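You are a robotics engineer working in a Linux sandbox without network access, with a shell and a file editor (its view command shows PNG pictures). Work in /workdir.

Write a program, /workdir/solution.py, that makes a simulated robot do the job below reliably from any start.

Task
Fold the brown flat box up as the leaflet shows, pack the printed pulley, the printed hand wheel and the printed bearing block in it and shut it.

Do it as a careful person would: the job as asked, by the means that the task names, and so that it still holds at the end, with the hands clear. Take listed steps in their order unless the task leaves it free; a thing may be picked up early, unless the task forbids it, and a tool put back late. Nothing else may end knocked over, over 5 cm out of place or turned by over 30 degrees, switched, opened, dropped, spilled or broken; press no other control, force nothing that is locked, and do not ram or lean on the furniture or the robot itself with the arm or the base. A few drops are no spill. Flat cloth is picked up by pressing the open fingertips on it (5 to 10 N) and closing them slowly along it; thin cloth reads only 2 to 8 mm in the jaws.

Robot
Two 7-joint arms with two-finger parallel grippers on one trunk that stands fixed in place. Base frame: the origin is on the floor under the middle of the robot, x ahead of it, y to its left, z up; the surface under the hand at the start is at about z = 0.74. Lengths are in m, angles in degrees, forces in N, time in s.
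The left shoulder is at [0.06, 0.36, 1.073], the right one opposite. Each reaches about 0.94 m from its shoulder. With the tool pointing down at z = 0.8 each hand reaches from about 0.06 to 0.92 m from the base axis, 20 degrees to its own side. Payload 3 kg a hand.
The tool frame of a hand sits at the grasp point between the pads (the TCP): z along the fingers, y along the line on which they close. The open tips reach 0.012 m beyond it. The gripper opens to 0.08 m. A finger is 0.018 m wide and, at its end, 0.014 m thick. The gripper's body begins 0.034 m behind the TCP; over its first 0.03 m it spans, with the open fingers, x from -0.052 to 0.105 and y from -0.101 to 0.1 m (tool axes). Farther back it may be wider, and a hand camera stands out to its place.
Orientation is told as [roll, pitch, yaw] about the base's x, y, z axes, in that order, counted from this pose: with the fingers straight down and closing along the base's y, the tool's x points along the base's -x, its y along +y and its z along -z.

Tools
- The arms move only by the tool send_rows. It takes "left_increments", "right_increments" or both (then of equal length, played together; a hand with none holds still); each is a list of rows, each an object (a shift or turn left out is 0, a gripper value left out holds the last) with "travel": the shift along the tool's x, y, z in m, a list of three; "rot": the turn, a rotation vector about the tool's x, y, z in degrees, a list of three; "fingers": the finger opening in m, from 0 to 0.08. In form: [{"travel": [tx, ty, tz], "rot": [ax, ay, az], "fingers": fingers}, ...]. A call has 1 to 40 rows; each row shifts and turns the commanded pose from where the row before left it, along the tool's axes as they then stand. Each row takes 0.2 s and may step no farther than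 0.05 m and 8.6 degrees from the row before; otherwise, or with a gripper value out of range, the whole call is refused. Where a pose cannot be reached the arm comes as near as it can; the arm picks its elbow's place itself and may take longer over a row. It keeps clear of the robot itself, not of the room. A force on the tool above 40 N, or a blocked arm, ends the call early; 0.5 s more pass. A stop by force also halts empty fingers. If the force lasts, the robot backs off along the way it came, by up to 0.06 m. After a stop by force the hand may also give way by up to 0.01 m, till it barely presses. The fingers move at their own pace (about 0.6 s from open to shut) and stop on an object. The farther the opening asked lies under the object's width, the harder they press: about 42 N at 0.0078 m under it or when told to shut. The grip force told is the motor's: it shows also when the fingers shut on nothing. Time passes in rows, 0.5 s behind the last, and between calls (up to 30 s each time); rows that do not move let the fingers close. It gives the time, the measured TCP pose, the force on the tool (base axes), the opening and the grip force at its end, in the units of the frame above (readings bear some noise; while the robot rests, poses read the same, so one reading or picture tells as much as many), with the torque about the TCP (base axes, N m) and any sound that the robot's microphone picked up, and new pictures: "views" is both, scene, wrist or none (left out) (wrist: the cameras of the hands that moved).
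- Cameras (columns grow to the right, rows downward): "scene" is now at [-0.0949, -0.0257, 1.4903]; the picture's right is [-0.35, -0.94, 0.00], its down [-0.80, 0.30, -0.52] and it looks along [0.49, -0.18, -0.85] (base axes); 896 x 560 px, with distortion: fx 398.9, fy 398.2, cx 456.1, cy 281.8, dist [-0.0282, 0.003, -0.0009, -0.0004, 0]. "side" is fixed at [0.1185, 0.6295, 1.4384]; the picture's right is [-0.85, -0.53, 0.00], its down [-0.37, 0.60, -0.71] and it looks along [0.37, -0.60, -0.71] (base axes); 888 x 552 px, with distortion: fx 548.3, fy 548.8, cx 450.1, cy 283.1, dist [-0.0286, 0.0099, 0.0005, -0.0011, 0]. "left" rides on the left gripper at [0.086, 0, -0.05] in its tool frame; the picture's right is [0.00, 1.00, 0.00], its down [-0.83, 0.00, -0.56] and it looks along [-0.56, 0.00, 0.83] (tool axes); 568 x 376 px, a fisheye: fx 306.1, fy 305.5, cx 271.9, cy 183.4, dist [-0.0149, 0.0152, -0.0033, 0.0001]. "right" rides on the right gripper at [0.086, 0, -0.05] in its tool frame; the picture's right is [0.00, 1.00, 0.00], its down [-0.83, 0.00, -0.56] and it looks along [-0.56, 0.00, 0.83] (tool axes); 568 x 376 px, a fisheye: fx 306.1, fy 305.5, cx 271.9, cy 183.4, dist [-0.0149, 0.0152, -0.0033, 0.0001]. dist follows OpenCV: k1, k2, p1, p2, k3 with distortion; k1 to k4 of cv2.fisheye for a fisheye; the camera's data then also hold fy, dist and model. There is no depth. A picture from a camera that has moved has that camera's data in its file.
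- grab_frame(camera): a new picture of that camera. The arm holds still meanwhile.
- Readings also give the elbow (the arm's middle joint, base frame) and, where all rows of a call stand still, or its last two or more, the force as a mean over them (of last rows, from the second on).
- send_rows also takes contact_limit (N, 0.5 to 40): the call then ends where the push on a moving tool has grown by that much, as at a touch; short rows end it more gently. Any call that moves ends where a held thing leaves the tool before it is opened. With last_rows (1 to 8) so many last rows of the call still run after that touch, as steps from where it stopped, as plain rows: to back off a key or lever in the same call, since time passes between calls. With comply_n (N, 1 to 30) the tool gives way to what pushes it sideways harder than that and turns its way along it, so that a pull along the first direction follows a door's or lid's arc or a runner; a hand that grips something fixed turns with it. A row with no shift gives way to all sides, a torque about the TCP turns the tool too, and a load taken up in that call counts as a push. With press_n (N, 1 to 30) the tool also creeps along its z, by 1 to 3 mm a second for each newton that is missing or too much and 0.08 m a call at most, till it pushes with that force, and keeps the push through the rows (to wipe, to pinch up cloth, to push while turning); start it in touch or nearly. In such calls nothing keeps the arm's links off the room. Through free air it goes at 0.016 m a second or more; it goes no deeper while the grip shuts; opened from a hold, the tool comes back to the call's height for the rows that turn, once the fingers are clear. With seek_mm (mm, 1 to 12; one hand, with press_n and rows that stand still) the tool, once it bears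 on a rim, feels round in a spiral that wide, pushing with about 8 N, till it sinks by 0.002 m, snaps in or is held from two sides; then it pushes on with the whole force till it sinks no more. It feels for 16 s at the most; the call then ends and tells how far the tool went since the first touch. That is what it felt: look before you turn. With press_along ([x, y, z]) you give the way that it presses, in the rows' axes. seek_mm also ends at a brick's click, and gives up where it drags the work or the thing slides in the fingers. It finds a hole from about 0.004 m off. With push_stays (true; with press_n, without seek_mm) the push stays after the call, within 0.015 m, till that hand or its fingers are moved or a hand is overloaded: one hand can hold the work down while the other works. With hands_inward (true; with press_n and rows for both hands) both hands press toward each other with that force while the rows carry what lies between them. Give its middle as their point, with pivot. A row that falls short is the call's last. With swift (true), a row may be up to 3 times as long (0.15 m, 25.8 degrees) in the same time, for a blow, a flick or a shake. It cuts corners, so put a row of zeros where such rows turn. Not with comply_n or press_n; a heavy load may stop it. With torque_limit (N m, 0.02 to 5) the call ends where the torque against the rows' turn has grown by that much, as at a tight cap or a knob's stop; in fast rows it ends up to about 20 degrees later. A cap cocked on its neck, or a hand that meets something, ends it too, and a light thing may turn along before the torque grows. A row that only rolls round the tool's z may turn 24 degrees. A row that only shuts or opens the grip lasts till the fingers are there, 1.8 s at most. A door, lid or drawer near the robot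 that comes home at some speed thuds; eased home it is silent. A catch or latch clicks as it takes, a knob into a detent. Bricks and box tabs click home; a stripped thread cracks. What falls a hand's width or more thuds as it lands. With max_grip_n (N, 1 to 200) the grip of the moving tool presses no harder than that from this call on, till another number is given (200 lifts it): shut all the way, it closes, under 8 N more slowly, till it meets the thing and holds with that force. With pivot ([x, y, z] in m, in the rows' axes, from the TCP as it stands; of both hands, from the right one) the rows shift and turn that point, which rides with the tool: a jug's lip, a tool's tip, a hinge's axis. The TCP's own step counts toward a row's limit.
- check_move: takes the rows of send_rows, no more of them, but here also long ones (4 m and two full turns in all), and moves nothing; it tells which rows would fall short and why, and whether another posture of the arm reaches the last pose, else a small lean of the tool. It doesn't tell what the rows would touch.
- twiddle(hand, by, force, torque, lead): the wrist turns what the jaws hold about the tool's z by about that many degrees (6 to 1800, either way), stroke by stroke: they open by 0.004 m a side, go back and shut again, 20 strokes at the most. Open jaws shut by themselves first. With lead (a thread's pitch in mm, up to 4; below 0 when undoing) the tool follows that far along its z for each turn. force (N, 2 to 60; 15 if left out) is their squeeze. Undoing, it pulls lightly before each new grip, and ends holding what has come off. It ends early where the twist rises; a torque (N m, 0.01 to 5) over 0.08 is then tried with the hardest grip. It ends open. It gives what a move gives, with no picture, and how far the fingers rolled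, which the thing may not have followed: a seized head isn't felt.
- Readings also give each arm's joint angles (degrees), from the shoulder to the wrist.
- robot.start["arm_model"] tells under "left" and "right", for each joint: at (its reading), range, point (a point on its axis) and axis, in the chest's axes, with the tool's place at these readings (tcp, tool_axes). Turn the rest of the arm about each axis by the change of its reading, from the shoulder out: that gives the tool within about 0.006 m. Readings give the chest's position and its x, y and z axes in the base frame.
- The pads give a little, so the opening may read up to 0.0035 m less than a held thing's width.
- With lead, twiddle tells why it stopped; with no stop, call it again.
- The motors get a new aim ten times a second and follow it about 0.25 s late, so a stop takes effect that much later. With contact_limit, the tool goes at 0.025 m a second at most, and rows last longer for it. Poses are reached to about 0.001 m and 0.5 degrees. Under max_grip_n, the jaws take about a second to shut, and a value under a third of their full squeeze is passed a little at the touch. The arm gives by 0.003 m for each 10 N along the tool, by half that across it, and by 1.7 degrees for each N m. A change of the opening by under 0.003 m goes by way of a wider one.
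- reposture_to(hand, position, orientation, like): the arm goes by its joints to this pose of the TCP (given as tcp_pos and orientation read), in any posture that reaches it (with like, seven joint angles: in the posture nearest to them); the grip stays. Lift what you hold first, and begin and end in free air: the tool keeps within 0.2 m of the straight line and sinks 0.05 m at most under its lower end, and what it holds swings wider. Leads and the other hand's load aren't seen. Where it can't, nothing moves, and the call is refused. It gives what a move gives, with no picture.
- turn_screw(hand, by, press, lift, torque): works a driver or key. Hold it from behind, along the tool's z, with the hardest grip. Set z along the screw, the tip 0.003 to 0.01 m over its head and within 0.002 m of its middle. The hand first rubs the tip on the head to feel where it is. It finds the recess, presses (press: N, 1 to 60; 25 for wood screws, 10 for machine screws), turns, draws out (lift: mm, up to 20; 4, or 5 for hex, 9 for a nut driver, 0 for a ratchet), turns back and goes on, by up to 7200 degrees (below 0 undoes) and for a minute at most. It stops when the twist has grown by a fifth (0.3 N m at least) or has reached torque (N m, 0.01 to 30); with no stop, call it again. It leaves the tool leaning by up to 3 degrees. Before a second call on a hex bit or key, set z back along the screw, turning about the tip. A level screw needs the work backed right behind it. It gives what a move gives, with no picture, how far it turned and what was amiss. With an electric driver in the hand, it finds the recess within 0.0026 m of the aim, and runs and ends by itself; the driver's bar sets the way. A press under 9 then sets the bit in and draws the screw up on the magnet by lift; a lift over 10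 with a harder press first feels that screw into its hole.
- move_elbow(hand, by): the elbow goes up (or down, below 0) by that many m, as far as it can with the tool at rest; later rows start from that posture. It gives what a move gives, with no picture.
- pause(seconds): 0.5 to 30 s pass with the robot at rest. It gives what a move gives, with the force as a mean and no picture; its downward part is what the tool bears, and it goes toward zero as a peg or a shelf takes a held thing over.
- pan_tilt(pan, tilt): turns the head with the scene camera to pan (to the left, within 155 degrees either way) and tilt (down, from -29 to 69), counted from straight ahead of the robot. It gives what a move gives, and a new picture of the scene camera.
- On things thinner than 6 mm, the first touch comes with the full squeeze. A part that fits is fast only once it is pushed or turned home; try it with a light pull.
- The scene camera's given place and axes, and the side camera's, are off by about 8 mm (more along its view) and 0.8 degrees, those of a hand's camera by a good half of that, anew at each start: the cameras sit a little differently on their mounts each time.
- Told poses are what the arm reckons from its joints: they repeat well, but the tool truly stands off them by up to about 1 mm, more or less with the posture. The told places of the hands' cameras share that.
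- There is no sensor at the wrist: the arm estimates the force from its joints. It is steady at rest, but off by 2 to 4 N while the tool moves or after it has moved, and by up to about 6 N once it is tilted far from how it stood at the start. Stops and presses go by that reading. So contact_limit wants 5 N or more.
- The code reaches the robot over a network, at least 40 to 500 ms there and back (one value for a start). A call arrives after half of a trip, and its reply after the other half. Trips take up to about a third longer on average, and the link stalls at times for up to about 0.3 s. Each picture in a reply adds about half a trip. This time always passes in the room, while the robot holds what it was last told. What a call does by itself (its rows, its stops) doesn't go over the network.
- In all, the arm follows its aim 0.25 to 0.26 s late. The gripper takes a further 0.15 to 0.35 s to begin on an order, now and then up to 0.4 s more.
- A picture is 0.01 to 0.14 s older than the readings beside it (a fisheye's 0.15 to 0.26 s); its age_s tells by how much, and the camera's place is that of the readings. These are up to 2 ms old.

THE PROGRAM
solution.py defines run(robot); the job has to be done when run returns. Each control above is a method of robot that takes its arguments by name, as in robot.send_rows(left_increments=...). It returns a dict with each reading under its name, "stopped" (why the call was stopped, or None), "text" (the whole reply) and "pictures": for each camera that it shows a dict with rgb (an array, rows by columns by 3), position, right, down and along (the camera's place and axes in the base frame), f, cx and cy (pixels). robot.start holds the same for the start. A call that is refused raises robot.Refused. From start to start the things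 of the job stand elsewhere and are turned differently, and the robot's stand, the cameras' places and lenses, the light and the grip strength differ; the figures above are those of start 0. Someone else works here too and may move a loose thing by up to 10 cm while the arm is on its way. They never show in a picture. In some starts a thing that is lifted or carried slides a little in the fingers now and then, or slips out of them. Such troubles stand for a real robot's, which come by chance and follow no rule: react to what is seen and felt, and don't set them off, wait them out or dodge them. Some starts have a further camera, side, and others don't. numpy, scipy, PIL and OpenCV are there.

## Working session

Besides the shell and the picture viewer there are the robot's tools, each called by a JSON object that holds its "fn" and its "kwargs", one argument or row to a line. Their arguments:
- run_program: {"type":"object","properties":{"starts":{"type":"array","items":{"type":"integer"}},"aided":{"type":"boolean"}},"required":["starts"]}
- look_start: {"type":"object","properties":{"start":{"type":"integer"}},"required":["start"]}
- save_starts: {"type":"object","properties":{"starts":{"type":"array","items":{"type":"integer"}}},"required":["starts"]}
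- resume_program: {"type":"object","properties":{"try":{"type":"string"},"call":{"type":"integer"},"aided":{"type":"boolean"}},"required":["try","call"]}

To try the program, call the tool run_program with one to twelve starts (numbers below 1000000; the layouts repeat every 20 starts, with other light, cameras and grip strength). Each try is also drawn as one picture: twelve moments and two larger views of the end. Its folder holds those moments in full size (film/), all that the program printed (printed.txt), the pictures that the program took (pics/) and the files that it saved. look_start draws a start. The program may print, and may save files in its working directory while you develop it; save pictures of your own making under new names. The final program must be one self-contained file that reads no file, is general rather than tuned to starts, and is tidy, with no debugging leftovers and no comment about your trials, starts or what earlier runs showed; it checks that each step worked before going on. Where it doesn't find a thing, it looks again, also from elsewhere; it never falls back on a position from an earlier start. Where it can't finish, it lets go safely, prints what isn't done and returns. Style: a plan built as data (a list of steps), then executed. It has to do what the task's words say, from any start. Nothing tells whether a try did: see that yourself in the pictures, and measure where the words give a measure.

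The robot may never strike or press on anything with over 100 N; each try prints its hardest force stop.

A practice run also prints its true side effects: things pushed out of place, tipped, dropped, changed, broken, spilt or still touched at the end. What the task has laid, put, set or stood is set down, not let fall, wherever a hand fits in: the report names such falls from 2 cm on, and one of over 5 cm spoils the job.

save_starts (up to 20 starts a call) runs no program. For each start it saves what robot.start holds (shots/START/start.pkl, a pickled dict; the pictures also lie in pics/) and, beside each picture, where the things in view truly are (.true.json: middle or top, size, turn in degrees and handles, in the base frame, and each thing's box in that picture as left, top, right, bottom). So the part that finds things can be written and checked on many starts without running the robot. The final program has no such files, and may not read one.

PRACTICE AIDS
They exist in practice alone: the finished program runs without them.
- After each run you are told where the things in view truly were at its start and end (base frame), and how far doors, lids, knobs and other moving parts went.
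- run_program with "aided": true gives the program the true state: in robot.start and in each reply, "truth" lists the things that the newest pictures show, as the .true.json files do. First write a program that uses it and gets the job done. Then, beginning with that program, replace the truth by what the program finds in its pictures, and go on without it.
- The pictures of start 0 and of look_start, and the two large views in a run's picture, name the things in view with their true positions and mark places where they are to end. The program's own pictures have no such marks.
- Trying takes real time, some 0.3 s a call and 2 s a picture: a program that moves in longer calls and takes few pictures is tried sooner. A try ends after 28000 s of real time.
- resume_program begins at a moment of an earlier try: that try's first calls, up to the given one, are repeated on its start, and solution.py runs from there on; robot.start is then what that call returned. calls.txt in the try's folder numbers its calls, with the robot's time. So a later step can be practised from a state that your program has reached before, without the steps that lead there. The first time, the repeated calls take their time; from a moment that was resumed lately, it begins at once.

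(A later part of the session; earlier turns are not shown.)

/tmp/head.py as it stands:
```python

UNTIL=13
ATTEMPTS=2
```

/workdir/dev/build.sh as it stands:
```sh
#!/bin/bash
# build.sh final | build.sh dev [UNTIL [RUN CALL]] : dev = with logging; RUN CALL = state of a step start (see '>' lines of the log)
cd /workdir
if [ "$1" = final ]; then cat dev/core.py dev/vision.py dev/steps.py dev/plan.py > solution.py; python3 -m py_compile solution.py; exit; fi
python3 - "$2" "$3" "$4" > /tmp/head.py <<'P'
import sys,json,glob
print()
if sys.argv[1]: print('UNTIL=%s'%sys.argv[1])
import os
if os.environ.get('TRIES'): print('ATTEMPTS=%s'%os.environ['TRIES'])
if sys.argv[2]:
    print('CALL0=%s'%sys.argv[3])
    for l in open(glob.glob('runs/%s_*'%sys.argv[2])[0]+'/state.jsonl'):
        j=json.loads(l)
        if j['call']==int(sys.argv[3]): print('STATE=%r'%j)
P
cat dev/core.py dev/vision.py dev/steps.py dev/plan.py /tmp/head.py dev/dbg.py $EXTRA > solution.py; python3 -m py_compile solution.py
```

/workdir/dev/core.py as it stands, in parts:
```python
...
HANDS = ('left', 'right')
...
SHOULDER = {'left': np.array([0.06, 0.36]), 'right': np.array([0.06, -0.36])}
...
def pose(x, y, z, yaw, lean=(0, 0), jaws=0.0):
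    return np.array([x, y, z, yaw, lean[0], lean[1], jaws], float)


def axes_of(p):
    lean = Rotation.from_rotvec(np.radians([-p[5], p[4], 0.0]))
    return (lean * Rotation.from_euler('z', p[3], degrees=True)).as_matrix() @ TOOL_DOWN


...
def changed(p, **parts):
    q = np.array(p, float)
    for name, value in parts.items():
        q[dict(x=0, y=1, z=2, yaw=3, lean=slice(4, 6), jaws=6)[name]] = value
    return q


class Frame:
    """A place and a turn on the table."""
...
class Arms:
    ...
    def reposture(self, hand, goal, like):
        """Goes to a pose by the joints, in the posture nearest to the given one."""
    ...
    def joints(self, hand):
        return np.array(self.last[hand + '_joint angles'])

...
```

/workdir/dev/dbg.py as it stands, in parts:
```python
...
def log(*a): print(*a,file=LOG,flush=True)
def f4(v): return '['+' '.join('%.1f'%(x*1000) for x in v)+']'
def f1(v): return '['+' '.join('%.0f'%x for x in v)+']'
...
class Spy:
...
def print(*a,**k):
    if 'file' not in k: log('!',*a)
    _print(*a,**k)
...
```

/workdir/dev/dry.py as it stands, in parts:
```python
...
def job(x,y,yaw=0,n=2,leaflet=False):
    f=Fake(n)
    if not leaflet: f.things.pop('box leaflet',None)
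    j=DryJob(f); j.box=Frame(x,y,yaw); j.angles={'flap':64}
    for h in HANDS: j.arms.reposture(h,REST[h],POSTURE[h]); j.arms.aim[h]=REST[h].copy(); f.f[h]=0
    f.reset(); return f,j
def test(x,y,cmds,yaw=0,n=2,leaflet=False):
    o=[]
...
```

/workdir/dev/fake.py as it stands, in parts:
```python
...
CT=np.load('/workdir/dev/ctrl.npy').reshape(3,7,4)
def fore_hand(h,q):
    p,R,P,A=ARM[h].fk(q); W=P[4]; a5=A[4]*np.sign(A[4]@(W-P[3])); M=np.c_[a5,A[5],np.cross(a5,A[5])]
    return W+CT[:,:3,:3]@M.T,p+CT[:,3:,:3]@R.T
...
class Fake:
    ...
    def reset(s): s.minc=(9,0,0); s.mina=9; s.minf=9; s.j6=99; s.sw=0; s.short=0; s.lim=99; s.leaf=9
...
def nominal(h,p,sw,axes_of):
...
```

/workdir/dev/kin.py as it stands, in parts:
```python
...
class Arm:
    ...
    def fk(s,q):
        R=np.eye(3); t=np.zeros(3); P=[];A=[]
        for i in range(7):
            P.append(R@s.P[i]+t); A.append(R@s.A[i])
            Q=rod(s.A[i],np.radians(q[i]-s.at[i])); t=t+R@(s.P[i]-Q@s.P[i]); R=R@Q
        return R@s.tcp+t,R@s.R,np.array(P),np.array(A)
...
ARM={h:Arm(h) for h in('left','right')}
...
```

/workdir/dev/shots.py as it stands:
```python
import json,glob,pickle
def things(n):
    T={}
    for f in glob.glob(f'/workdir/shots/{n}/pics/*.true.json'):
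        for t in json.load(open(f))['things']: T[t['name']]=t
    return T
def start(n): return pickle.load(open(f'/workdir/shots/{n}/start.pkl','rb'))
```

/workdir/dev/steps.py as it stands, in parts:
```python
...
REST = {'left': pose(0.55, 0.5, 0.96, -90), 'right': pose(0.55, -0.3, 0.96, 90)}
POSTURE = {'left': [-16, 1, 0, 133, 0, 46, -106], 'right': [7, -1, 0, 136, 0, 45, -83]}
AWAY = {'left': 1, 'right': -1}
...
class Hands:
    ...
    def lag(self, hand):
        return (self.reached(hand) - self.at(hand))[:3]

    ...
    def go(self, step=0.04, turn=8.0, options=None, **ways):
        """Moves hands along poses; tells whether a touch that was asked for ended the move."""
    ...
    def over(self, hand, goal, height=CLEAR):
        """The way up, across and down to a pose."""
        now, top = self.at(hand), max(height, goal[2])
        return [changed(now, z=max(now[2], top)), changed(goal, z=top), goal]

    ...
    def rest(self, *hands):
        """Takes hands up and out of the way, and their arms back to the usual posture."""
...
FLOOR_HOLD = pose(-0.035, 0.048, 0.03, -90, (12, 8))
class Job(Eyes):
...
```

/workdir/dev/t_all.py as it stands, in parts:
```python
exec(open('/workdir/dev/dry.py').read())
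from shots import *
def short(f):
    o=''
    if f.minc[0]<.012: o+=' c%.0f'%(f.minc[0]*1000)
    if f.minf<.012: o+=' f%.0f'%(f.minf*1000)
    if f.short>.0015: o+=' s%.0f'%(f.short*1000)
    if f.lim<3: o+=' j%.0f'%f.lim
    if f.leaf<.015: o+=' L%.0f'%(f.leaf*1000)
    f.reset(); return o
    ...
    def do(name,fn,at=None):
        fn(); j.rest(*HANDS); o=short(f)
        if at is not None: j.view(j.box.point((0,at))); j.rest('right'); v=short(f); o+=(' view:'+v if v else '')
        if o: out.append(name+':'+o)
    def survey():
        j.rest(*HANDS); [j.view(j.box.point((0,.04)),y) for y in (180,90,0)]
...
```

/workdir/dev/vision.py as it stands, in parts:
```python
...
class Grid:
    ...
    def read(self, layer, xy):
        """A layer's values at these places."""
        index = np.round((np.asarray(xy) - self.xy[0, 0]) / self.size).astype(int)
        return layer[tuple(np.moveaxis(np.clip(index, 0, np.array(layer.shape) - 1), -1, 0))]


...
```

```bash
cd /workdir && python3 - <<'P'
exec(open('dev/dry.py').read())
from fake import *
def gaps(ql,qr):
    G={'left':fore_hand('left',np.array(ql,float)),'right':fore_hand('right',np.array(qr,float))}
    return [(a+' fore vs '+b+' hand', round(1000*np.mean((np.linalg.norm(G[a][0][:,:,None]-G[b][1][:,None],axis=3)-CT[:,:3,3,None]-CT[:,None,3:,3]).min((1,2))))) for a,b in(('left','right'),('right','left'))]
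print(gaps([31.0, 17.4, 1.2, 156.5, 51.6, 16.5, -102.5],[-0.9, 30.6, 44.9, 140.1, -0.9, 3.7, 32.4]))
print(gaps([7,18,21,159,35,12,-91],[2,29,44,140,14,4,21]))
print(gaps([31.0, 17.4, 1.2, 156.5, 51.6, 16.5, -102.5],[2,29,44,140,14,4,21]))
print(gaps([7,18,21,159,35,12,-91],[-0.9, 30.6, 44.9, 140.1, -0.9, 3.7, 32.4]))
for h,q in (('left',[31.0, 17.4, 1.2, 156.5, 51.6, 16.5, -102.5]),('left',[7,18,21,159,35,12,-91]),('right',[-0.9, 30.6, 44.9, 140.1, -0.9, 3.7, 32.4])):
    p,R,P,A=ARM[h].fk(np.array(q,float)); print(h,'tcp',p.round(3),'elbow',P[3].round(3),'wrist',P[4].round(3))
P
cat dev/kin.py; for r in 22 25 31; do awk '/^-- /{c=$2} /joint angles/{a[c]=a[c] $0} END{print a['$([ $r = 22 ] && echo 277 || ([ $r = 25 ] && echo 232 || echo 227))']}' runs/049_start$r/text.txt; done
```

```text
[('left fore vs right hand', 12), ('right fore vs left hand', 139)]
[('left fore vs right hand', 40), ('right fore vs left hand', 134)]
[('left fore vs right hand', 16), ('right fore vs left hand', 131)]
[('left fore vs right hand', 35), ('right fore vs left hand', 142)]
left tcp [0.354 0.197 0.756] elbow [0.208 0.269 1.35 ] wrist [0.31  0.202 0.977]
left tcp [0.351 0.2   0.756] elbow [0.226 0.31  1.35 ] wrist [0.305 0.223 0.975]
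right tcp [0.402 0.049 0.827] elbow [ 0.272 -0.305  1.315] wrist [ 0.341 -0.088  0.996]
import numpy as np, pickle, cv2
from scipy.spatial.transform import Rotation as Rot
S0=pickle.load(open('/workdir/shots/0/start.pkl','rb')); AM=S0['arm_model']; CH=np.array([0,0,1.073])
def rod(a,t):
    K=np.array([[0,-a[2],a[1]],[a[2],0,-a[0]],[-a[1],a[0],0]]); return np.eye(3)+np.sin(t)*K+(1-np.cos(t))*K@K
class Arm:
    def __init__(s,h):
        m=AM[h]; s.h=h; s.at=np.array(m['at']); s.P=np.array(m['point'])+CH; s.A=np.array(m['axis']); s.A/=np.linalg.norm(s.A,axis=1)[:,None]
        s.tcp=np.array(m['tcp'])+CH; s.R=np.array(m['tool_axes']).T; s.rng=np.array(m['range'])
        u,_,v=np.linalg.svd(s.R); s.R=u@v
    def fk(s,q):
        R=np.eye(3); t=np.zeros(3); P=[];A=[]
        for i in range(7):
            P.append(R@s.P[i]+t); A.append(R@s.A[i])
            Q=rod(s.A[i],np.radians(q[i]-s.at[i])); t=t+R@(s.P[i]-Q@s.P[i]); R=R@Q
        return R@s.tcp+t,R@s.R,np.array(P),np.array(A)
    def ik(s,q,p,R,it=30):
        q=np.array(q,float)
        for _ in range(it):
            pc,Rc,P,A=s.fk(q); e=np.r_[p-pc,Rot.from_matrix(R@Rc.T).as_rotvec()*0.3]
            if np.linalg.norm(e)<2e-4: break
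            J=np.r_[np.cross(A,pc-P).T,A.T*0.3]
            n=np.linalg.norm(e); e=e*min(1,0.04/n)
            q=np.clip(q+np.degrees(J.T@np.linalg.solve(J@J.T+1e-4*np.eye(6),e)),s.rng[:,0],s.rng[:,1])
        pc,Rc,P,A=s.fk(q)
        return q,np.linalg.norm(p-pc),np.degrees(np.linalg.norm(Rot.from_matrix(R@Rc.T).as_rotvec()))
    def spheres(s,q,f=0.0):
        p,R,P,A=s.fk(q); W=P[4]; out=[]
        def cap(a,b,r,n=None):
            n=n or max(2,int(np.linalg.norm(b-a)/(0.6*r))+1)
            for t in np.linspace(0,1,n): out.append(np.r_[a+(b-a)*t,r])
        a5=A[4]*np.sign(A[4]@(W-P[3])); side=A[5]
        cap(P[1],P[2],0.062); cap(P[3]-A[3]*0.06,P[3]+A[3]*0.06,0.065)
        cap(W-a5*0.36,W-a5*0.22,0.06); cap(W-a5*0.22+side*0.02,W-a5*0.12+side*0.08,0.045); cap(W-a5*0.12+side*0.08,W+side*0.08,0.042)
        cap(W-side*0.005,W+side*0.075,0.05); cap(W,p-R[:,2]*0.207,0.045)
        cap(p-R[:,2]*0.135,p-R[:,2]*0.255,0.046)
        H=hand_spheres(f); H=np.c_[H[:,:3]@R.T+p,H[:,3]]
        return np.r_[np.array(out),H]
def hand_spheres(f):
    out=[]
    for y in np.linspace(-0.085,0.085,12):
        for z in (-0.049,-0.065,-0.08):
            for x in (-0.01,0.01): out.append([x*(1 if abs(y)>0.06 else 1.6),y,z,0.015])
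    for y in np.linspace(-0.06,0.06,5): out.append([0,y,-0.098,0.027])
    for y in (0.05,0.068): out.append([0,y,-0.127,0.026])
    out.append([0.086,0,-0.05,0.019])
    for t in np.linspace(0,1,6): out.append([0.086-0.056*t,0,-0.056-0.04*t,0.008])
    for sg in (-1,1):
        for z,y,r in ((0.005,0.007,0.008),(-0.006,0.009,0.009),(-0.017,0.015,0.009),(-0.028,0.018,0.009)): out.append([0,sg*(f/2+y),z,r])
    return np.array(out)
def clearance(a,b):
    d=np.linalg.norm(a[:,None,:3]-b[None,:,:3],axis=2)-a[:,None,3]-b[None,:,3]
    i,j=np.unravel_index(d.argmin(),d.shape); return d[i,j],i,j
ARM={h:Arm(h) for h in('left','right')}
def overlay(pic,qs,fs):
    from cam import project
    im=pic['rgb'][...,::-1].copy()
    for h in qs:
        S=ARM[h].spheres(qs[h],fs[h]); uv=project(pic,S[:,:3]); z=(S[:,:3]-pic['position'])@pic['along']
        for (u,v),r,zz in zip(uv,S[:,3],z):
            if zz>0.15 and abs(u)<2000 and abs(v)<2000: cv2.circle(im,(int(u),int(v)),int(r*pic['f']/zz),(0,0,255) if h=='left' else (0,160,0),1)
    return im
left_joint angles: [24.3, 21.1, 5.4, 149.1, 37.0, 18.4, -91.4]right_joint angles: [0.6, 31.2, 40.9, 135.7, 12.4, 7.1, 17.7]
left_joint angles: [24.1, 23.7, 0.2, 142.9, 33.8, 23.0, -91.2]right_joint angles: [2.5, 35.4, 37.5, 126.4, 7.3, 12.5, 19.2]
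left_joint angles: [19.9, 21.6, 8.8, 148.5, 32.6, 17.9, -87.9]right_joint angles: [-2.4, 32.6, 42.4, 135.0, 7.0, 7.8, 20.4]
```

```bash
cd /workdir && for r in 20 25; do awk '/^-- /{c=$2;k=$3} /left_joint angles/{if(k=="reposture_to" || $5+0<3 && $4+0<3 && $4+0>-3) print c,k,$0}' runs/049_start$r/text.txt | awk '{key=$5$6$7; if(key!=p) print; p=key}' | cut -c1-110 | head -24; echo; done
```

```text
1 send_rows left_joint angles: [-4.1, 1.1, -11.9, 133.2, 0.2, 45.6, -106.0]
5 pause left_joint angles: [-4.1, 1.1, -11.8, 133.2, 0.1, 45.6, -105.9]
7 send_rows left_joint angles: [-4.1, 1.1, -11.9, 133.2, 0.1, 45.6, -105.9]
8 pause left_joint angles: [-4.1, 1.1, -11.8, 133.2, 0.1, 45.6, -105.9]
49 send_rows left_joint angles: [-5.0, 1.4, -11.3, 133.0, 0.7, 46.0, -106.9]
50 reposture_to left_joint angles: [-4.9, 1.2, -11.3, 133.2, 0.6, 45.8, -106.5]
57 send_rows left_joint angles: [-4.9, 1.3, -11.3, 133.1, 0.6, 45.8, -106.5]
65 reposture_to left_joint angles: [-5.0, 1.3, -11.3, 133.1, 0.6, 45.8, -106.5]
67 send_rows left_joint angles: [-4.9, 1.3, -11.3, 133.1, 0.6, 45.8, -106.5]
70 send_rows left_joint angles: [-5.0, 1.3, -11.3, 133.1, 0.6, 45.8, -106.5]
104 send_rows left_joint angles: [-10.0, 1.3, -6.1, 133.0, 0.4, 45.8, -106.7]
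123 send_rows left_joint angles: [-10.4, 1.1, -5.6, 133.1, 0.3, 45.9, -105.8]
144 send_rows left_joint angles: [-10.7, 1.2, -5.2, 133.0, 0.1, 45.8, -105.8]
149 send_rows left_joint angles: [-10.7, 1.2, -5.3, 133.0, 0.2, 45.8, -105.8]
163 send_rows left_joint angles: [-10.8, 1.3, -5.1, 133.0, 0.0, 45.8, -105.9]
166 send_rows left_joint angles: [-10.8, 1.2, -5.1, 133.0, 0.0, 45.8, -105.9]
169 send_rows left_joint angles: [-10.8, 1.3, -5.1, 133.0, 0.0, 45.8, -105.9]
184 send_rows left_joint angles: [11.5, 0.9, -27.4, 133.2, 0.4, 45.8, -105.9]
185 reposture_to left_joint angles: [11.5, 1.2, -27.4, 133.1, 0.6, 45.7, -106.2]
188 send_rows left_joint angles: [11.4, 1.2, -27.4, 133.1, 0.6, 45.7, -106.2]
214 send_rows left_joint angles: [9.9, 1.3, -25.9, 133.0, 1.0, 45.9, -106.5]
215 reposture_to left_joint angles: [9.9, 1.2, -25.9, 133.1, 0.9, 45.8, -106.4]
231 reposture_to left_joint angles: [8.4, 1.2, -24.4, 133.1, 1.0, 45.9, -106.7]
246 send_rows left_joint angles: [7.8, 2.5, -23.9, 133.3, 1.3, 45.0, -106.7]

1 send_rows left_joint angles: [1.1, 1.3, -17.1, 133.0, 0.3, 45.8, -106.3]
2 reposture_to left_joint angles: [1.2, 1.1, -17.1, 133.0, 0.3, 46.0, -106.1]
3 pan_tilt left_joint angles: [1.2, 1.2, -17.1, 133.0, 0.3, 46.0, -106.1]
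5 send_rows left_joint angles: [1.1, 1.2, -17.1, 133.0, 0.3, 46.0, -106.2]
50 send_rows left_joint angles: [-0.8, 1.2, -15.0, 132.8, 0.5, 46.2, -106.3]
51 reposture_to left_joint angles: [-0.9, 1.3, -15.1, 132.9, 0.4, 46.1, -106.1]
57 send_rows left_joint angles: [-0.9, 1.2, -15.0, 132.9, 0.4, 46.1, -106.0]
64 send_rows left_joint angles: [-0.9, 1.0, -15.0, 133.3, 0.4, 45.4, -106.1]
67 send_rows left_joint angles: [-0.9, 1.2, -15.0, 132.9, 0.3, 46.1, -106.1]
106 send_rows left_joint angles: [-5.1, 1.1, -10.8, 132.9, -0.1, 45.9, -105.7]
125 send_rows left_joint angles: [-4.1, 1.4, -11.9, 132.8, 0.9, 45.9, -106.6]
128 send_rows left_joint angles: [-4.2, 1.4, -11.9, 132.9, 0.9, 45.9, -106.6]
132 reposture_to left_joint angles: [-4.1, 1.4, -11.9, 132.9, 0.9, 45.9, -106.6]
146 send_rows left_joint angles: [-5.9, 1.2, -10.1, 133.0, 0.5, 45.7, -106.5]
165 send_rows left_joint angles: [-5.0, 1.0, -10.9, 133.2, 0.3, 45.6, -106.3]
186 send_rows left_joint angles: [10.7, 1.2, -26.8, 133.2, 1.0, 45.9, -106.9]
187 reposture_to left_joint angles: [10.7, 1.3, -26.7, 133.0, 1.0, 46.0, -106.5]
190 send_rows left_joint angles: [10.7, 1.4, -26.7, 132.9, 1.0, 46.1, -106.5]
217 send_rows left_joint angles: [7.9, 1.8, -23.9, 132.5, 1.2, 46.3, -106.9]
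218 reposture_to left_joint angles: [8.0, 1.4, -23.9, 132.7, 0.9, 46.3, -106.6]
224 send_rows left_joint angles: [7.9, 1.4, -23.9, 132.8, 0.9, 46.3, -106.7]
239 send_rows left_joint angles: [5.9, 1.0, -21.8, 133.2, 0.3, 45.8, -106.0]
240 reposture_to left_joint angles: [5.9, 1.2, -21.8, 133.0, 0.4, 45.8, -106.2]
255 send_rows left_joint angles: [5.8, 1.2, -21.8, 133.0, 0.4, 45.8, -106.2]
```

```bash
cd /workdir && python3 - <<'P'
import re,glob
for d in sorted(glob.glob('runs/04[3-9]*')):
    try: t=open(d+'/text.txt').read()
    except: continue
    last={}
    for blk in t.split('-- ')[1:]:
        k=blk.split()[:2]
        for h in('left','right'):
            m=re.search(h+r'_joint angles: \[(.*?)\]',blk)
            if m:
                q=[float(x) for x in m.group(1).split(',')]
                if k[1]=='reposture_to' and h in last and max(abs(a-b) for a,b in zip(q,last[h]))>2: print(d[5:],k[0],h,[round(x) for x in last[h]],'->',[round(x) for x in q])
                last[h]=q
P
python3 - <<'P'
exec(open('/workdir/dev/dry.py').read())
from fake import *
for h,ps in (('left',[(.55,.5,.96),(.58,.55,.93),(.6,.56,.92),(.55,.62,.92),(.55,.6,.9),(.6,.55,.96)]),('right',[(.55,-.3,.96),(.6,-.36,.92),(.62,-.36,.94),(.62,-.3,.92)])):
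    for p in ps: print(h,p,nominal(h,pose(*p,-90*AWAY[h]),0,axes_of))
P
```

```text
045_start2 228 right [-39, -2, 46, 136, 1, 45, -84] -> [-1, -1, 8, 136, 0, 45, -83]
047_start2 223 right [-35, -2, 42, 136, 2, 45, -84] -> [-18, -2, 25, 136, 1, 45, -84]
047_start2 244 right [-86, 20, 94, 135, -27, 50, -63] -> [-12, -2, 19, 136, 1, 45, -84]
049_start20 65 right [-84, 30, 93, 134, -37, 54, -57] -> [-9, -1, 16, 136, 1, 45, -84]
049_start20 124 right [-31, -1, 38, 136, 2, 46, -84] -> [-14, -1, 21, 136, 1, 46, -84]
049_start20 232 right [-83, 30, 92, 134, -38, 54, -56] -> [-9, -2, 16, 136, 1, 45, -83]
049_start20 248 right [-84, 26, 93, 134, -34, 53, -58] -> [-6, -1, 14, 136, 0, 46, -83]
049_start31 274 right [-41, -2, 48, 136, 2, 45, -85] -> [-13, -2, 20, 136, 1, 45, -83]
left (0.55, 0.5, 0.96) [ -16.    1.   -0.  133.   -0.   46. -106.]
left (0.58, 0.55, 0.93) [ -20.   11.   -0.  125.   -0.   44. -110.]
left (0.6, 0.56, 0.92) [ -20.   15.   -0.  121.   -0.   44. -110.]
left (0.55, 0.62, 0.92) [ -28.   12.   -0.  125.   -0.   43. -118.]
left (0.55, 0.6, 0.9) [ -26.   13.   -0.  128.   -0.   39. -116.]
left (0.6, 0.55, 0.96) [ -19.   11.   -0.  120.   -0.   49. -109.]
right (0.55, -0.3, 0.96) [  7.  -1.   0. 136.   0.  45. -83.]
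right (0.6, -0.36, 0.92) [  0.  10.  -0. 129.   0.  42. -90.]
right (0.62, -0.36, 0.94) [  0.  11.  -0. 124.   0.  46. -90.]
right (0.62, -0.3, 0.92) [  6.  13.  -0. 124.   0.  43. -84.]
```

View /workdir/runs/049_start25/v259_scene.png

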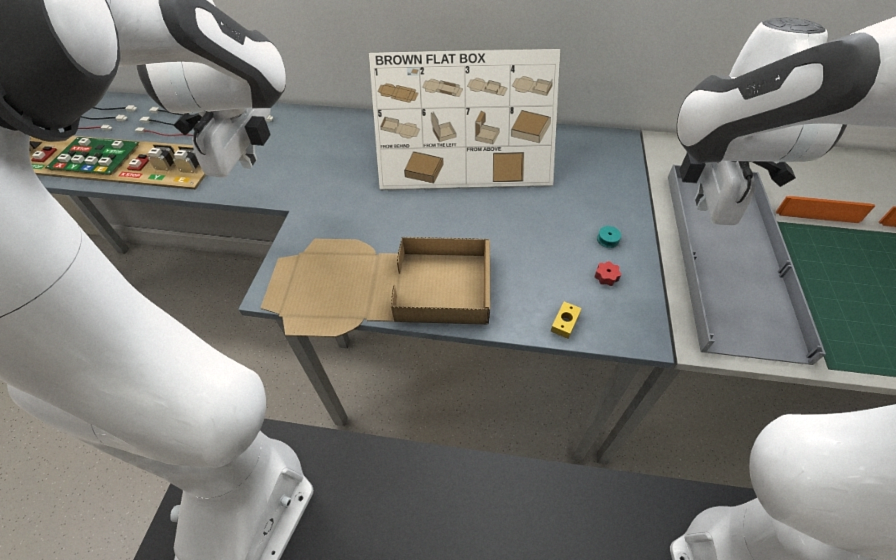

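```bash
cd /workdir && python3 - <<'P'
s=open('dev/t_all.py').read()
s=s.replace("from shots import *","from shots import *\nif len(sys.argv)>2:\n    a,b=eval(sys.argv[2]); POSTURE['left'][0]=a; POSTURE['left'][2]=-16-a; POSTURE['right'][0]=b; POSTURE['right'][2]=7-b")
s=s.replace("if f.minf<.012","if f.minf<.02").replace("    def survey():","    for h in HANDS: j.arms.reposture(h,REST[h],POSTURE[h]); j.arms.aim[h]=REST[h].copy()\n    f.reset()\n    def survey():")
s=s.replace("        fn(); j.rest(*HANDS); o=short(f)","        for h in HANDS: j.arms.reposture(h,REST[h],POSTURE[h]); j.arms.aim[h]=REST[h].copy()\n        fn(); j.rest(*HANDS); o=short(f)")
open('dev/t_all.py','w').write(s)
P
(time python3 dev/t_all.py "range(20)" "(12,7)" > /tmp/t1.txt) 2>&1 | grep real & python3 dev/t_all.py "range(20)" "(-16,-18)" > /tmp/t2.txt; wait; cut -c1-260 /tmp/t1.txt; echo; cut -c1-260 /tmp/t2.txt
```

```text
real	1m56.873s
0 [0.4  0.15] [ 0.42 -0.07] [ 0.47 -0.07] near: f15 | raise: f7 | roll: f7 | fwing: f-3 | nwing: f13 | shut: f19
1 [0.46 0.12] [ 0.47 -0.07] [ 0.47 -0.07] near: f17 | fwing: f-3 | nwing: f14 | shut: f19
2 [0.46 0.12] [ 0.47 -0.07] [ 0.47 -0.01] near: f15 | fwing: f-3 | nwing: f14 | flap: f14
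3 [0.41 0.19] [ 0.43 -0.06] [ 0.42 -0.  ] near: f13 | far: f20 | raise: f-1 | roll: f-1 | fwing: f-3 | nwing: f13 | flap: f-18
4 [0.46 0.12] [ 0.47 -0.07] [ 0.47 -0.07] near: f15 | fwing: f-3 | nwing: f14 | shut: f19
5 [0.46 0.16] [ 0.47 -0.07] [ 0.47 -0.07] near: f17 | raise: f14 | roll: f12 | fwing: f-3 | nwing: f14 | shut: f19
6 [0.4  0.14] [ 0.42 -0.07] [ 0.47 -0.07] near: f14 | raise: f10 | roll: f9 | fwing: f-3 | nwing: f13 | shut: f19
7 [0.37 0.19] [ 0.39 -0.07] [ 0.47 -0.03] near: f3 | raise: f-10 | roll: f-9 | fwing: f-2 | nwing: f12 | flap: f17
8 [0.42 0.23] [ 0.43 -0.07] [ 0.47 -0.01] near: f12 | far: f18 L12 | raise: f-8 | roll: f-7 | fwing: f-3 L15 | nwing: f13 | flap: f14
9 [0.39 0.12] [ 0.4  -0.07] [ 0.47 -0.03] near: f14 | far: L15 | raise: f14 | roll: f12 | fwing: f-2 | nwing: f13 | flap: f17
10 [0.44 0.19] [ 0.47 -0.07] [ 0.47 -0.02] near: f2 | far: f19 | raise: f4 | roll: f4 | fwing: f-3 | nwing: f14 | flap: f16
11 [0.46 0.12] [ 0.47 -0.07] [ 0.47 -0.07] near: f18 | fwing: f-3 | nwing: f14 | shut: f19
12 [0.45 0.15] [ 0.47 -0.07] [ 0.47 -0.07] near: f10 | raise: f15 | roll: f14 | fwing: f-3 | nwing: f14 | shut: f19
13 [0.46 0.12] [ 0.47 -0.07] [ 0.47 -0.07] near: f12 | fwing: f-3 | nwing: f14 | shut: f19
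14 [0.46 0.13] [ 0.47 -0.07] [ 0.47 -0.07] near: f18 | roll: f19 | fwing: f-3 | nwing: f14 | shut: f19
15 [0.5  0.21] [ 0.47 -0.07] [ 0.47 -0.01] near: f15 | far: f18 | raise: f7 | roll: f6 | fwing: f-3 | nwing: f14 | flap: f14
16 [0.46 0.12] [ 0.47 -0.07] [ 0.47 -0.07] near: f15 | fwing: f-3 | nwing: f14 | shut: f19
17 [0.47 0.15] [ 0.47 -0.07] [ 0.47 -0.07] near: f18 | raise: f17 | roll: f15 | fwing: f-3 | nwing: f14 | shut: f19
18 [0.46 0.17] [ 0.47 -0.06] [ 0.42 -0.  ] near: f5 | far: f20 | raise: f12 | roll: f10 | fwing: f-3 | nwing: f14 | flap: f-18
19 [0.47 0.15] [ 0.47 -0.07] [ 0.47 -0.01] near: f14 | roll: f19 | fwing: f-3 | nwing: f14 | flap: f14

0 [0.4  0.15] [ 0.42 -0.07] [ 0.47 -0.07] near: f16 | fwing: f6 | nwing: f16
1 [0.46 0.12] [ 0.47 -0.07] [ 0.47 -0.07] near: f17 | fwing: f6 | nwing: f18
2 [0.46 0.12] [ 0.47 -0.07] [ 0.47 -0.01] near: f18 | fwing: f6 | nwing: f18
3 [0.41 0.19] [ 0.43 -0.06] [ 0.42 -0.  ] near: f15 | fwing: f5 | nwing: f16
4 [0.46 0.12] [ 0.47 -0.07] [ 0.47 -0.07] near: f19 | fwing: f6 | nwing: f18
5 [0.46 0.16] [ 0.47 -0.07] [ 0.47 -0.07] near: f18 | fwing: f6 | nwing: f18
6 [0.4  0.14] [ 0.42 -0.07] [ 0.47 -0.07] near: f17 | fwing: f6 | nwing: f16
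7 [0.37 0.19] [ 0.39 -0.07] [ 0.47 -0.03] near: f11 | raise: f13 | roll: f12 | fwing: f8 | nwing: f14
8 [0.42 0.23] [ 0.43 -0.07] [ 0.47 -0.01] near: f16 | far: L12 | raise: f17 | roll: f15 | fwing: f6 L15 | nwing: f16
9 [0.39 0.12] [ 0.4  -0.07] [ 0.47 -0.03] near: f16 | far: L15 | fwing: f7 | nwing: f15
10 [0.44 0.19] [ 0.47 -0.07] [ 0.47 -0.02] near: f12 | fwing: f6 | nwing: f18
11 [0.46 0.12] [ 0.47 -0.07] [ 0.47 -0.07] near: f16 | fwing: f6 | nwing: f18
12 [0.45 0.15] [ 0.47 -0.07] [ 0.47 -0.07] near: f14 | fwing: f6 | nwing: f18
13 [0.46 0.12] [ 0.47 -0.07] [ 0.47 -0.07] near: f18 | fwing: f6 | nwing: f18
14 [0.46 0.13] [ 0.47 -0.07] [ 0.47 -0.07] near: f16 | fwing: f6 | nwing: f18
15 [0.5  0.21] [ 0.47 -0.07] [ 0.47 -0.01] near: f18 | fwing: f6 | nwing: f18
16 [0.46 0.12] [ 0.47 -0.07] [ 0.47 -0.07] near: f19 | fwing: f6 | nwing: f18
17 [0.47 0.15] [ 0.47 -0.07] [ 0.47 -0.07] near: f17 | fwing: f6 | nwing: f18
18 [0.46 0.17] [ 0.47 -0.06] [ 0.42 -0.  ] near: f12 | fwing: f4 | nwing: f17
19 [0.47 0.15] [ 0.47 -0.07] [ 0.47 -0.01] near: f17 | fwing: f6 | nwing: f18
```

```bash
cd /workdir && python3 - <<'P'
s=open('dev/t_all.py').read()
a=s.index("if len(sys.argv)>2"); b=s.index("def short")
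s=s[:a]+"""if len(sys.argv)>2:
    from fake import nominal,ARM
    for h,sw in zip(HANDS,eval(sys.argv[2])):
        if isinstance(sw,tuple): k=POSTURE[h][0]; POSTURE[h][0]=sw[0]; POSTURE[h][2]=k-sw[0]
        else:
            q=np.array(POSTURE[h],float)
            if sw: q[0]-=AWAY[h]*80*np.sign(sw); q[2]+=AWAY[h]*80*np.sign(sw); q[1]=abs(sw)
            R=axes_of(REST[h]); POSTURE[h]=ARM[h].ik(q,REST[h][:3]-.012*R[:,2],R,200)[0].round().tolist()
        print(h,POSTURE[h],ARM[h].fk(POSTURE[h])[2][3].round(3))
"""+s[b:]
open('dev/t_all.py','w').write(s)
P
python3 dev/t_all.py "[0,1,3,7,8,10,15,18]" "(10,10)" > /tmp/t1.txt & python3 dev/t_all.py "[0,1,3,7,8,10,15,18]" "(22,22)" > /tmp/t2.txt; wait; cut -c1-260 /tmp/t1.txt; echo; cut -c1-260 /tmp/t2.txt; grep -h "elbow" runs/049_start20/text.txt | head -4
```

```text
left [-93.0, 5.0, 77.0, 133.0, -7.0, 46.0, -101.0] [0.138 0.41  1.386]
right [87.0, -8.0, -80.0, 136.0, -10.0, 46.0, -75.0] [ 0.14  -0.394  1.388]
0 [0.4  0.15] [ 0.42 -0.07] [ 0.47 -0.07] near: c-22 f4 | farback: c-12 | raise: f-20 | roll: f-18 | fwing: view: s96 j0 | nwing: c-3 f-2 | flap: c-36 f-13
1 [0.46 0.12] [ 0.47 -0.07] [ 0.47 -0.07] near: view: s18 j0 | raise: f-10 | roll: f-9 | fwing: view: s77 j0 | nwing: f19 | flap: c-36 f-13
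3 [0.41 0.19] [ 0.43 -0.06] [ 0.42 -0.  ] near: c-2 f-2 view: s83 j0 | farback: c-8 | raise: f-26 | roll: f-24 | fwing: view: s101 j0 | nwing: c-3 f-2 | flap: c-30 f-36 | shut: s21 j0
7 [0.37 0.19] [ 0.39 -0.07] [ 0.47 -0.03] near: c7 f-5 | nearback: c-6 | farback: c-0 | raise: f-27 | roll: f-25 | nwing: c-3 f-3 | flap: c-32 f-21 | shut: j1
8 [0.42 0.23] [ 0.43 -0.07] [ 0.47 -0.01] near: f19 view: s78 j0 | far: L12 | nearback: c10 | raise: f-31 | roll: c11 f-29 | fwing: L14 view: s92 j0 | nwing: c-4 f-2 | flap: c-29 f-25 | shut: s4 j0
10 [0.44 0.19] [ 0.47 -0.07] [ 0.47 -0.02] near: f17 view: s136 j0 | raise: f-22 | roll: f-20 | fwing: view: s77 j0 | nwing: f19 | flap: c-31 f-23 | shut: s2 j0
15 [0.5  0.21] [ 0.47 -0.07] [ 0.47 -0.01] near: view: s117 j0 | raise: f-23 | roll: c3 f-21 | fwing: view: s77 j0 | nwing: f19 | flap: c-29 f-25 | shut: s4 j0
18 [0.46 0.17] [ 0.47 -0.06] [ 0.42 -0.  ] near: c11 f-4 | raise: f-19 | roll: c11 f-17 | fwing: view: s85 j0 | nwing: f19 | flap: c-30 f-36 | shut: s21 j0

left [-95.0, 6.0, 80.0, 133.0, -8.0, 46.0, -100.0] [0.137 0.414 1.386]
right [109.0, 6.0, -102.0, 136.0, 9.0, 46.0, -89.0] [ 0.131 -0.319  1.389]
0 [0.4  0.15] [ 0.42 -0.07] [ 0.47 -0.07] near: f4 s138 j0 | slide: s29 j0 | farback: c-27 view: s198 j0 | raise: c11 f-20 view: j0 | roll: c-5 f-18 | pulley: s145 j0 | hand wheel: s157 j0 | fwing: view: s96 j0 | nwing: c-7 f-3 view: s96 j0 | flap: c-37 f-14 |
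1 [0.46 0.12] [ 0.47 -0.07] [ 0.47 -0.07] near: view: s18 j0 | slide: view: s57 j0 | farfront: s10 j0 | raise: f-10 view: j0 | roll: c9 f-9 | pulley: s87 j0 | hand wheel: s120 j0 | bearing block: s19 j0 | fwing: view: s77 j0 | nwing: f19 view: s77 j0 | flap: c
3 [0.41 0.19] [ 0.43 -0.06] [ 0.42 -0.  ] near: c-6 f-3 | nearback: c11 | farback: c-18 | raise: c10 f-26 view: s13 j0 | roll: c-2 f-24 | bearing block: s115 j0 | fwing: view: s101 j0 | nwing: c-6 f-3 view: s101 j0 | flap: c-31 f-36 | shut: s23 j0
7 [0.37 0.19] [ 0.39 -0.07] [ 0.47 -0.03] near: c5 f-5 view: s190 j0 | slide: view: s150 j0 | nearfront: view: s7 j0 | nearback: c-18 | farback: c-20 | raise: f-23 | roll: f-22 | slide2: j0 | nwing: c-7 f-4 view: s110 j0 | flap: c-33 f-22 | shut: s3 j0
8 [0.42 0.23] [ 0.43 -0.07] [ 0.47 -0.01] near: f19 view: s78 j0 | slide: view: s160 j0 | far: L12 | nearback: c4 | raise: f-31 view: s64 j0 | roll: c4 f-29 | bearing block: s201 j0 | fwing: L14 view: s92 j0 | nwing: c-7 f-2 view: s92 j0 | flap: c-30 f-26 | sh
10 [0.44 0.19] [ 0.47 -0.07] [ 0.47 -0.02] near: f17 view: s136 j0 | slide: view: s122 j0 | farfront: s114 j0 | raise: f-22 view: s21 j0 | roll: c5 f-20 | hand wheel: s255 j0 | fwing: view: s77 j0 | nwing: f19 view: s77 j0 | flap: c-32 f-24 | shut: s4 j0
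15 [0.5  0.21] [ 0.47 -0.07] [ 0.47 -0.01] near: view: s117 j0 | slide: view: s116 j0 | farfront: s211 j0 | raise: f-23 | roll: c1 f-21 | bearing block: s193 j0 | fwing: view: s77 j0 | nwing: f19 view: s77 j0 | flap: c-30 f-26 | shut: s5 j0
18 [0.46 0.17] [ 0.47 -0.06] [ 0.42 -0.  ] near: c8 f-4 view: s173 j0 | farfront: s86 j0 | raise: f-19 view: s12 j0 | roll: c0 f-17 | pulley: s193 j0 | fwing: view: s85 j0 | nwing: f19 view: s85 j0 | flap: c-31 f-36 | shut: s23 j0
left_elbow: [0.145, 0.383, 1.3871]
right_elbow: [0.1339, -0.3501, 1.3911]
left_elbow: [0.145, 0.383, 1.3871]
right_elbow: [0.1339, -0.3501, 1.3911]
```

```bash
cd /workdir && cat > /tmp/x.py <<'P'

def swivel(job,hand):
    S=np.r_[SHOULDER[hand],1.073]; E=np.array(job.arms.last[hand+'_elbow'])-S
    return E
def run(robot):
    job=Job(Spy(robot)); job.box=Frame(.42,.15,0); A=job.arms
    def show(tag,h): log(tag,h,f1(A.joints(h)),f4(np.array(A.last[h+'_elbow'])),'t%.1f'%A.last['clock'],f4(job.lag(h)),[l[:150] for l in A.last['text'].split('\n') if not l.startswith(('clock','left_','right_','chest','head'))])
    def elbow(h,d):
        try: A.last=job.robot.move_elbow(hand=h,by=d); show('elbow %.3f'%d,h)
        except robot.Refused as e: log('refused',e)
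    job.rest(*HANDS); show('rest','left')
    for h,p in (('left',changed(FLOOR_HOLD,z=.13)),('right',pose(0,-.15,.13,0))):
        job.go(**{h:job.over(h,p)}); show('over',h)
        for d in (.05,-.005,-.01,-.02,.1,-.01,.1): elbow(h,d)
        q=A.joints(h); like=q+np.array([40,0,-40,0,0,0,0])*AWAY[h]
        A.reposture(h,A.aim[h],like); show('inward',h)
        for d in (-.01,.1,-.01): elbow(h,d)
        job.rest(h); show('rest',h)
        for d in (.05,-.002,.05): elbow(h,d)
P
EXTRA=/tmp/x.py dev/build.sh dev
```

```text
(no output)
```

{"fn": "run_program", "kwargs": {
  "starts": [2],
  "aided": true
}}

```text
start 2: the program ran to its end; ended at 53 s after 36 calls; force stops 0; side effects: none; picture: runs/050_start2/film.png
truly, at the start (base frame, m): brown flat box middle [0.466, 0.125, 0.741], turned 25.0 degrees; printed pulley middle [0.415, -0.152, 0.75], turned 15.0 degrees; brown flat box inside top [0.465, 0.127, 0.743], turned 25.0 degrees; printed hand wheel middle [0.559, -0.13, 0.75], turned 149.0 degrees; printed bearing block middle [0.698, -0.115, 0.75], turned -3.0 degrees; brown flat box right side middle [0.568, 0.172, 0.741], turned to -0.0 degrees (shut 90.0, open 0.0); brown flat box right back ear middle [0.519, 0.278, 0.741], turned to 0.0 degrees (shut 90.0, open 0.0); brown flat box back wall middle [0.417, 0.232, 0.741], turned to -0.0 degrees (shut 90.0, open 0.0); brown flat box right front ear middle [0.616, 0.065, 0.741], turned to -0.0 degrees (shut 90.0, open 0.0); brown flat box front wall middle [0.514, 0.018, 0.741], turned to -0.0 degrees (shut 90.0, open 0.0); cloth tray middle [0.6, -0.36, 0.76], turned -90.0 degrees; brown flat box right lid wing middle [0.462, 0.379, 0.741], turned to 0.0 degrees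 (shut 90.0, open 0.0); brown flat box wall top middle [0.526, -0.008, 0.741], turned to -0.0 degrees (shut 90.0, open 0.0); brown flat box left side middle [0.364, 0.078, 0.741], turned to 0.0 degrees (shut 90.0, open 0.0); brown flat box lid middle [0.37, 0.334, 0.741], turned to -0.0 degrees (shut 90.0, open 0.0); brown flat box left back ear middle [0.315, 0.185, 0.741], turned to 0.0 degrees (shut 90.0, open 0.0)
truly, at the end (base frame, m): brown flat box middle [0.466, 0.125, 0.741], turned 25.0 degrees; printed pulley middle [0.415, -0.152, 0.75], turned 15.0 degrees; brown flat box inside top [0.465, 0.127, 0.743], turned 25.0 degrees; printed hand wheel middle [0.559, -0.13, 0.75], turned 149.0 degrees; printed bearing block middle [0.698, -0.115, 0.75], turned -3.0 degrees; cloth tray middle [0.6, -0.36, 0.76], turned -90.0 degrees; brown flat box right lid wing middle [0.462, 0.379, 0.741], turned to 0.0 degrees (shut 90.0, open 0.0); brown flat box right back ear middle [0.519, 0.278, 0.741], turned to 0.0 degrees (shut 90.0, open 0.0); brown flat box lid flap middle [0.326, 0.431, 0.741], turned to 0.0 degrees (shut 90.0, open 0.0); brown flat box lid middle [0.37, 0.334, 0.741], turned to -0.0 degrees (shut 90.0, open 0.0); brown flat box inner wall middle [0.538, -0.034, 0.741], turned to -0.0 degrees (shut 90.0, open 0.0); brown flat box wall top middle [0.526, -0.008, 0.741], turned to -0.0 degrees (shut 90.0, open 0.0); brown flat box back wall middle [0.417, 0.232, 0.741], turned to -0.0 degrees (shut 90.0, open 0.0); brown flat box left front ear middle [0.413, -0.028, 0.741], turned to -0.0 degrees (shut 90.0, open 0.0); brown flat box front wall middle [0.514, 0.018, 0.741], turned to -0.0 degrees (shut 90.0, open 0.0); brown flat box right side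 middle [0.568, 0.172, 0.741], turned to -0.0 degrees (shut 90.0, open 0.0)
truly, parts that move: brown flat box right side turns from 90 (shut) to 0 (open) degrees: -0 at the start, -0 to -0 on the way, -0 at the end; brown flat box right back ear turns from 90 (shut) to 0 (open) degrees: 0 at the start, 0 to 0 on the way, 0 at the end; brown flat box back wall turns from 90 (shut) to 0 (open) degrees: -0 at the start, -0 to -0 on the way, -0 at the end; brown flat box right front ear turns from 90 (shut) to 0 (open) degrees: -0 at the start, -0 to -0 on the way, -0 at the end; brown flat box front wall turns from 90 (shut) to 0 (open) degrees: -0 at the start, -0 to -0 on the way, -0 at the end; brown flat box right lid wing turns from 90 (shut) to 0 (open) degrees: 0 at the start, 0 to 0 on the way, 0 at the end; brown flat box wall top turns from 90 (shut) to 0 (open) degrees: -0 at the start, -0 to -0 on the way, -0 at the end; brown flat box left side turns from 90 (shut) to 0 (open) degrees: 0 at the start, 0 to 0 on the way, 0 at the end
```

```bash
cd /workdir && grep -v "^  c" runs/050*/log.txt | cut -c1-250
```

```text
rest left [-2 1 -14 133 0 46 -106] [144.9 383.0 1388.0] t4.3 [0.0 0.0 0.0] []
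over left [18 -6 4 157 20 39 -84] [107.0 337.1 1394.9] t7.1 [-0.5 -0.1 0.1] ["left joints allow a turn about the tool's z of: [120.0, -200.0]"]
elbow 0.050 left [18 -6 4 157 20 39 -84] [106.9 337.9 1395.0] t7.9 [-0.3 0.0 0.2] ['left hand out of reach, approached as far as the arm can: row 1']
elbow -0.005 left [18 -6 4 157 20 39 -84] [106.9 337.9 1395.0] t8.8 [-0.3 0.0 0.2] []
elbow -0.010 left [-39 -12 64 155 34 43 -94] [85.1 284.9 1390.0] t10.8 [0.1 -0.1 1.0] []
elbow -0.020 left [-52 -21 79 154 46 50 -102] [62.9 231.0 1373.0] t12.0 [-0.1 0.1 0.6] []
elbow 0.100 left [-41 -12 67 155 35 44 -95] [83.0 280.0 1389.4] t13.1 [0.1 0.1 0.3] ['left hand out of reach, approached as far as the arm can: row 1']
elbow -0.010 left [-48 -16 74 155 40 46 -98] [74.1 257.9 1383.0] t14.1 [-0.0 -0.2 0.5] []
elbow 0.100 left [-44 -14 69 155 37 44 -96] [81.1 272.9 1387.1] t15.1 [0.2 0.1 0.5] ['left hand out of reach, approached as far as the arm can: row 1']
inward left [-10 -6 34 156 25 40 -87] [100.0 320.9 1394.8] t16.8 [0.0 0.0 0.0] []
elbow -0.010 left [-40 -12 65 155 34 43 -94] [85.1 283.0 1389.1] t18.3 [-0.2 -0.5 0.3] []
elbow 0.100 left [-15 -7 39 156 26 40 -88] [98.1 317.1 1393.8] t19.7 [0.0 0.5 -0.2] ['left hand out of reach, approached as far as the arm can: row 1']
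elbow -0.010 left [-40 -12 65 155 34 43 -94] [85.1 284.0 1390.1] t21.1 [-0.0 -0.3 0.0] []
rest left [-37 1 21 133 -1 46 -106] [145.0 386.9 1386.9] t25.8 [0.0 0.0 0.0] []
elbow 0.050 left [-37 1 21 133 -1 46 -106] [145.0 386.9 1386.9] t26.7 [0.0 -0.1 -0.1] ['left hand out of reach, approached as far as the arm can: row 1']
elbow -0.002 left [-37 1 21 133 -1 46 -106] [145.0 386.9 1386.9] t27.5 [0.0 -0.1 -0.1] []
elbow 0.050 left [-37 1 21 133 -1 46 -106] [145.0 386.9 1386.9] t28.4 [0.0 -0.1 -0.1] ['left hand out of reach, approached as far as the arm can: row 1']
over right [31 12 14 136 -5 33 49] [172.1 -270.0 1366.1] t31.7 [0.2 -0.2 0.4] ["right joints allow a turn about the tool's z of: [70.0, -290.0]"]
elbow 0.050 right [31 12 14 136 -5 33 49] [172.1 -270.0 1366.1] t32.6 [0.2 -0.2 0.3] ['right hand out of reach, approached as far as the arm can: row 1']
elbow -0.005 right [31 12 14 136 -5 33 49] [172.1 -270.0 1366.1] t33.4 [0.2 -0.2 0.3] []
elbow -0.010 right [2 16 42 135 -18 34 58] [202.0 -300.2 1361.1] t34.9 [0.5 -0.3 -0.1] []
elbow -0.020 right [-18 25 62 134 -36 39 70] [242.9 -344.2 1343.1] t36.1 [0.7 -0.3 0.0] []
elbow 0.100 right [-6 18 49 135 -24 35 62] [213.9 -312.9 1356.8] t37.2 [0.5 -0.2 0.0] ['right hand out of reach, approached as far as the arm can: row 1']
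elbow -0.010 right [-14 22 57 134 -31 37 66] [230.0 -330.2 1349.9] t38.2 [0.4 -0.1 -0.1] []
elbow 0.100 right [19 13 25 136 -10 33 52] [182.1 -280.0 1365.1] t39.8 [0.3 -0.1 0.0] ['right hand out of reach, approached as far as the arm can: row 1']
inward right [-6 18 49 135 -24 35 62] [214.1 -312.9 1357.3] t41.3 [0.0 0.0 0.0] []
elbow -0.010 right [-13 21 57 134 -30 37 66] [228.8 -329.1 1350.9] t42.3 [-0.0 0.0 0.0] []
elbow 0.100 right [15 13 29 136 -11 33 53] [186.1 -284.0 1364.0] t43.8 [-0.2 0.3 0.1] ['right hand out of reach, approached as far as the arm can: row 1']
elbow -0.010 right [-2 17 46 135 -21 35 60] [208.1 -306.8 1359.1] t45.0 [0.1 0.0 0.0] []
rest right [-13 -2 20 136 1 45 -84] [132.8 -348.1 1390.9] t50.2 [0.0 0.0 0.0] []
elbow 0.050 right [-13 -2 20 136 1 45 -84] [132.8 -348.1 1390.9] t51.0 [0.0 0.0 0.0] ['right hand out of reach, approached as far as the arm can: row 1']
elbow -0.002 right [-13 -2 20 136 1 45 -84] [132.8 -348.1 1390.9] t51.9 [0.0 0.0 0.0] []
elbow 0.050 right [-13 -2 20 136 1 45 -84] [132.8 -348.1 1390.9] t52.7 [0.0 0.0 0.0] ['right hand out of reach, approached as far as the arm can: row 1']
```

```bash
cd /workdir && python3 dev/t_all.py "[0,1,3,7,8,10,15,18]" "((-35,),(-5,))" > /tmp/t1.txt & cd /workdir; python3 dev/t_all.py "[0,1,3,7,8,10,15,18]" "((-55,),(-18,))" > /tmp/t2.txt; wait; cut -c1-260 /tmp/t1.txt; echo; cut -c1-260 /tmp/t2.txt
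```

```text
left [-35, 1, 19, 133, 0, 46, -106] [0.144 0.386 1.388]
right [-5, -1, 12, 136, 0, 45, -83] [ 0.136 -0.349  1.39 ]
0 [0.4  0.15] [ 0.42 -0.07] [ 0.47 -0.07] near: f19 | nwing: f15
1 [0.46 0.12] [ 0.47 -0.07] [ 0.47 -0.07] fwing: f19 | nwing: f14
3 [0.41 0.19] [ 0.43 -0.06] [ 0.42 -0.  ] near: f17 | nwing: f15 | flap: f19
7 [0.37 0.19] [ 0.39 -0.07] [ 0.47 -0.03] near: f14 | nwing: f16
8 [0.42 0.23] [ 0.43 -0.07] [ 0.47 -0.01] near: f18 | far: L12 | fwing: L15 | nwing: f14
10 [0.44 0.19] [ 0.47 -0.07] [ 0.47 -0.02] near: f16 | fwing: f19 | nwing: f14
15 [0.5  0.21] [ 0.47 -0.07] [ 0.47 -0.01] near: f16 | fwing: f19 | nwing: f14
18 [0.46 0.17] [ 0.47 -0.06] [ 0.42 -0.  ] near: f14 | fwing: f17 | nwing: f14 | flap: f19

left [-55, 1, 39, 133, 0, 46, -106] [0.142 0.387 1.388]
right [-18, -1, 25, 136, 0, 45, -83] [ 0.137 -0.348  1.39 ]
0 [0.4  0.15] [ 0.42 -0.07] [ 0.47 -0.07] nwing: f14
1 [0.46 0.12] [ 0.47 -0.07] [ 0.47 -0.07] nwing: f14
3 [0.41 0.19] [ 0.43 -0.06] [ 0.42 -0.  ] near: f17 | nwing: f13 | flap: f18
7 [0.37 0.19] [ 0.39 -0.07] [ 0.47 -0.03] near: f18 | nwing: f13
8 [0.42 0.23] [ 0.43 -0.07] [ 0.47 -0.01] near: f16 | far: L12 | fwing: L14 | nwing: f14
10 [0.44 0.19] [ 0.47 -0.07] [ 0.47 -0.02] near: f19 | nwing: f14
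15 [0.5  0.21] [ 0.47 -0.07] [ 0.47 -0.01] near: f19 | nwing: f14
18 [0.46 0.17] [ 0.47 -0.06] [ 0.42 -0.  ] near: f18 | nwing: f14 | flap: f18
```

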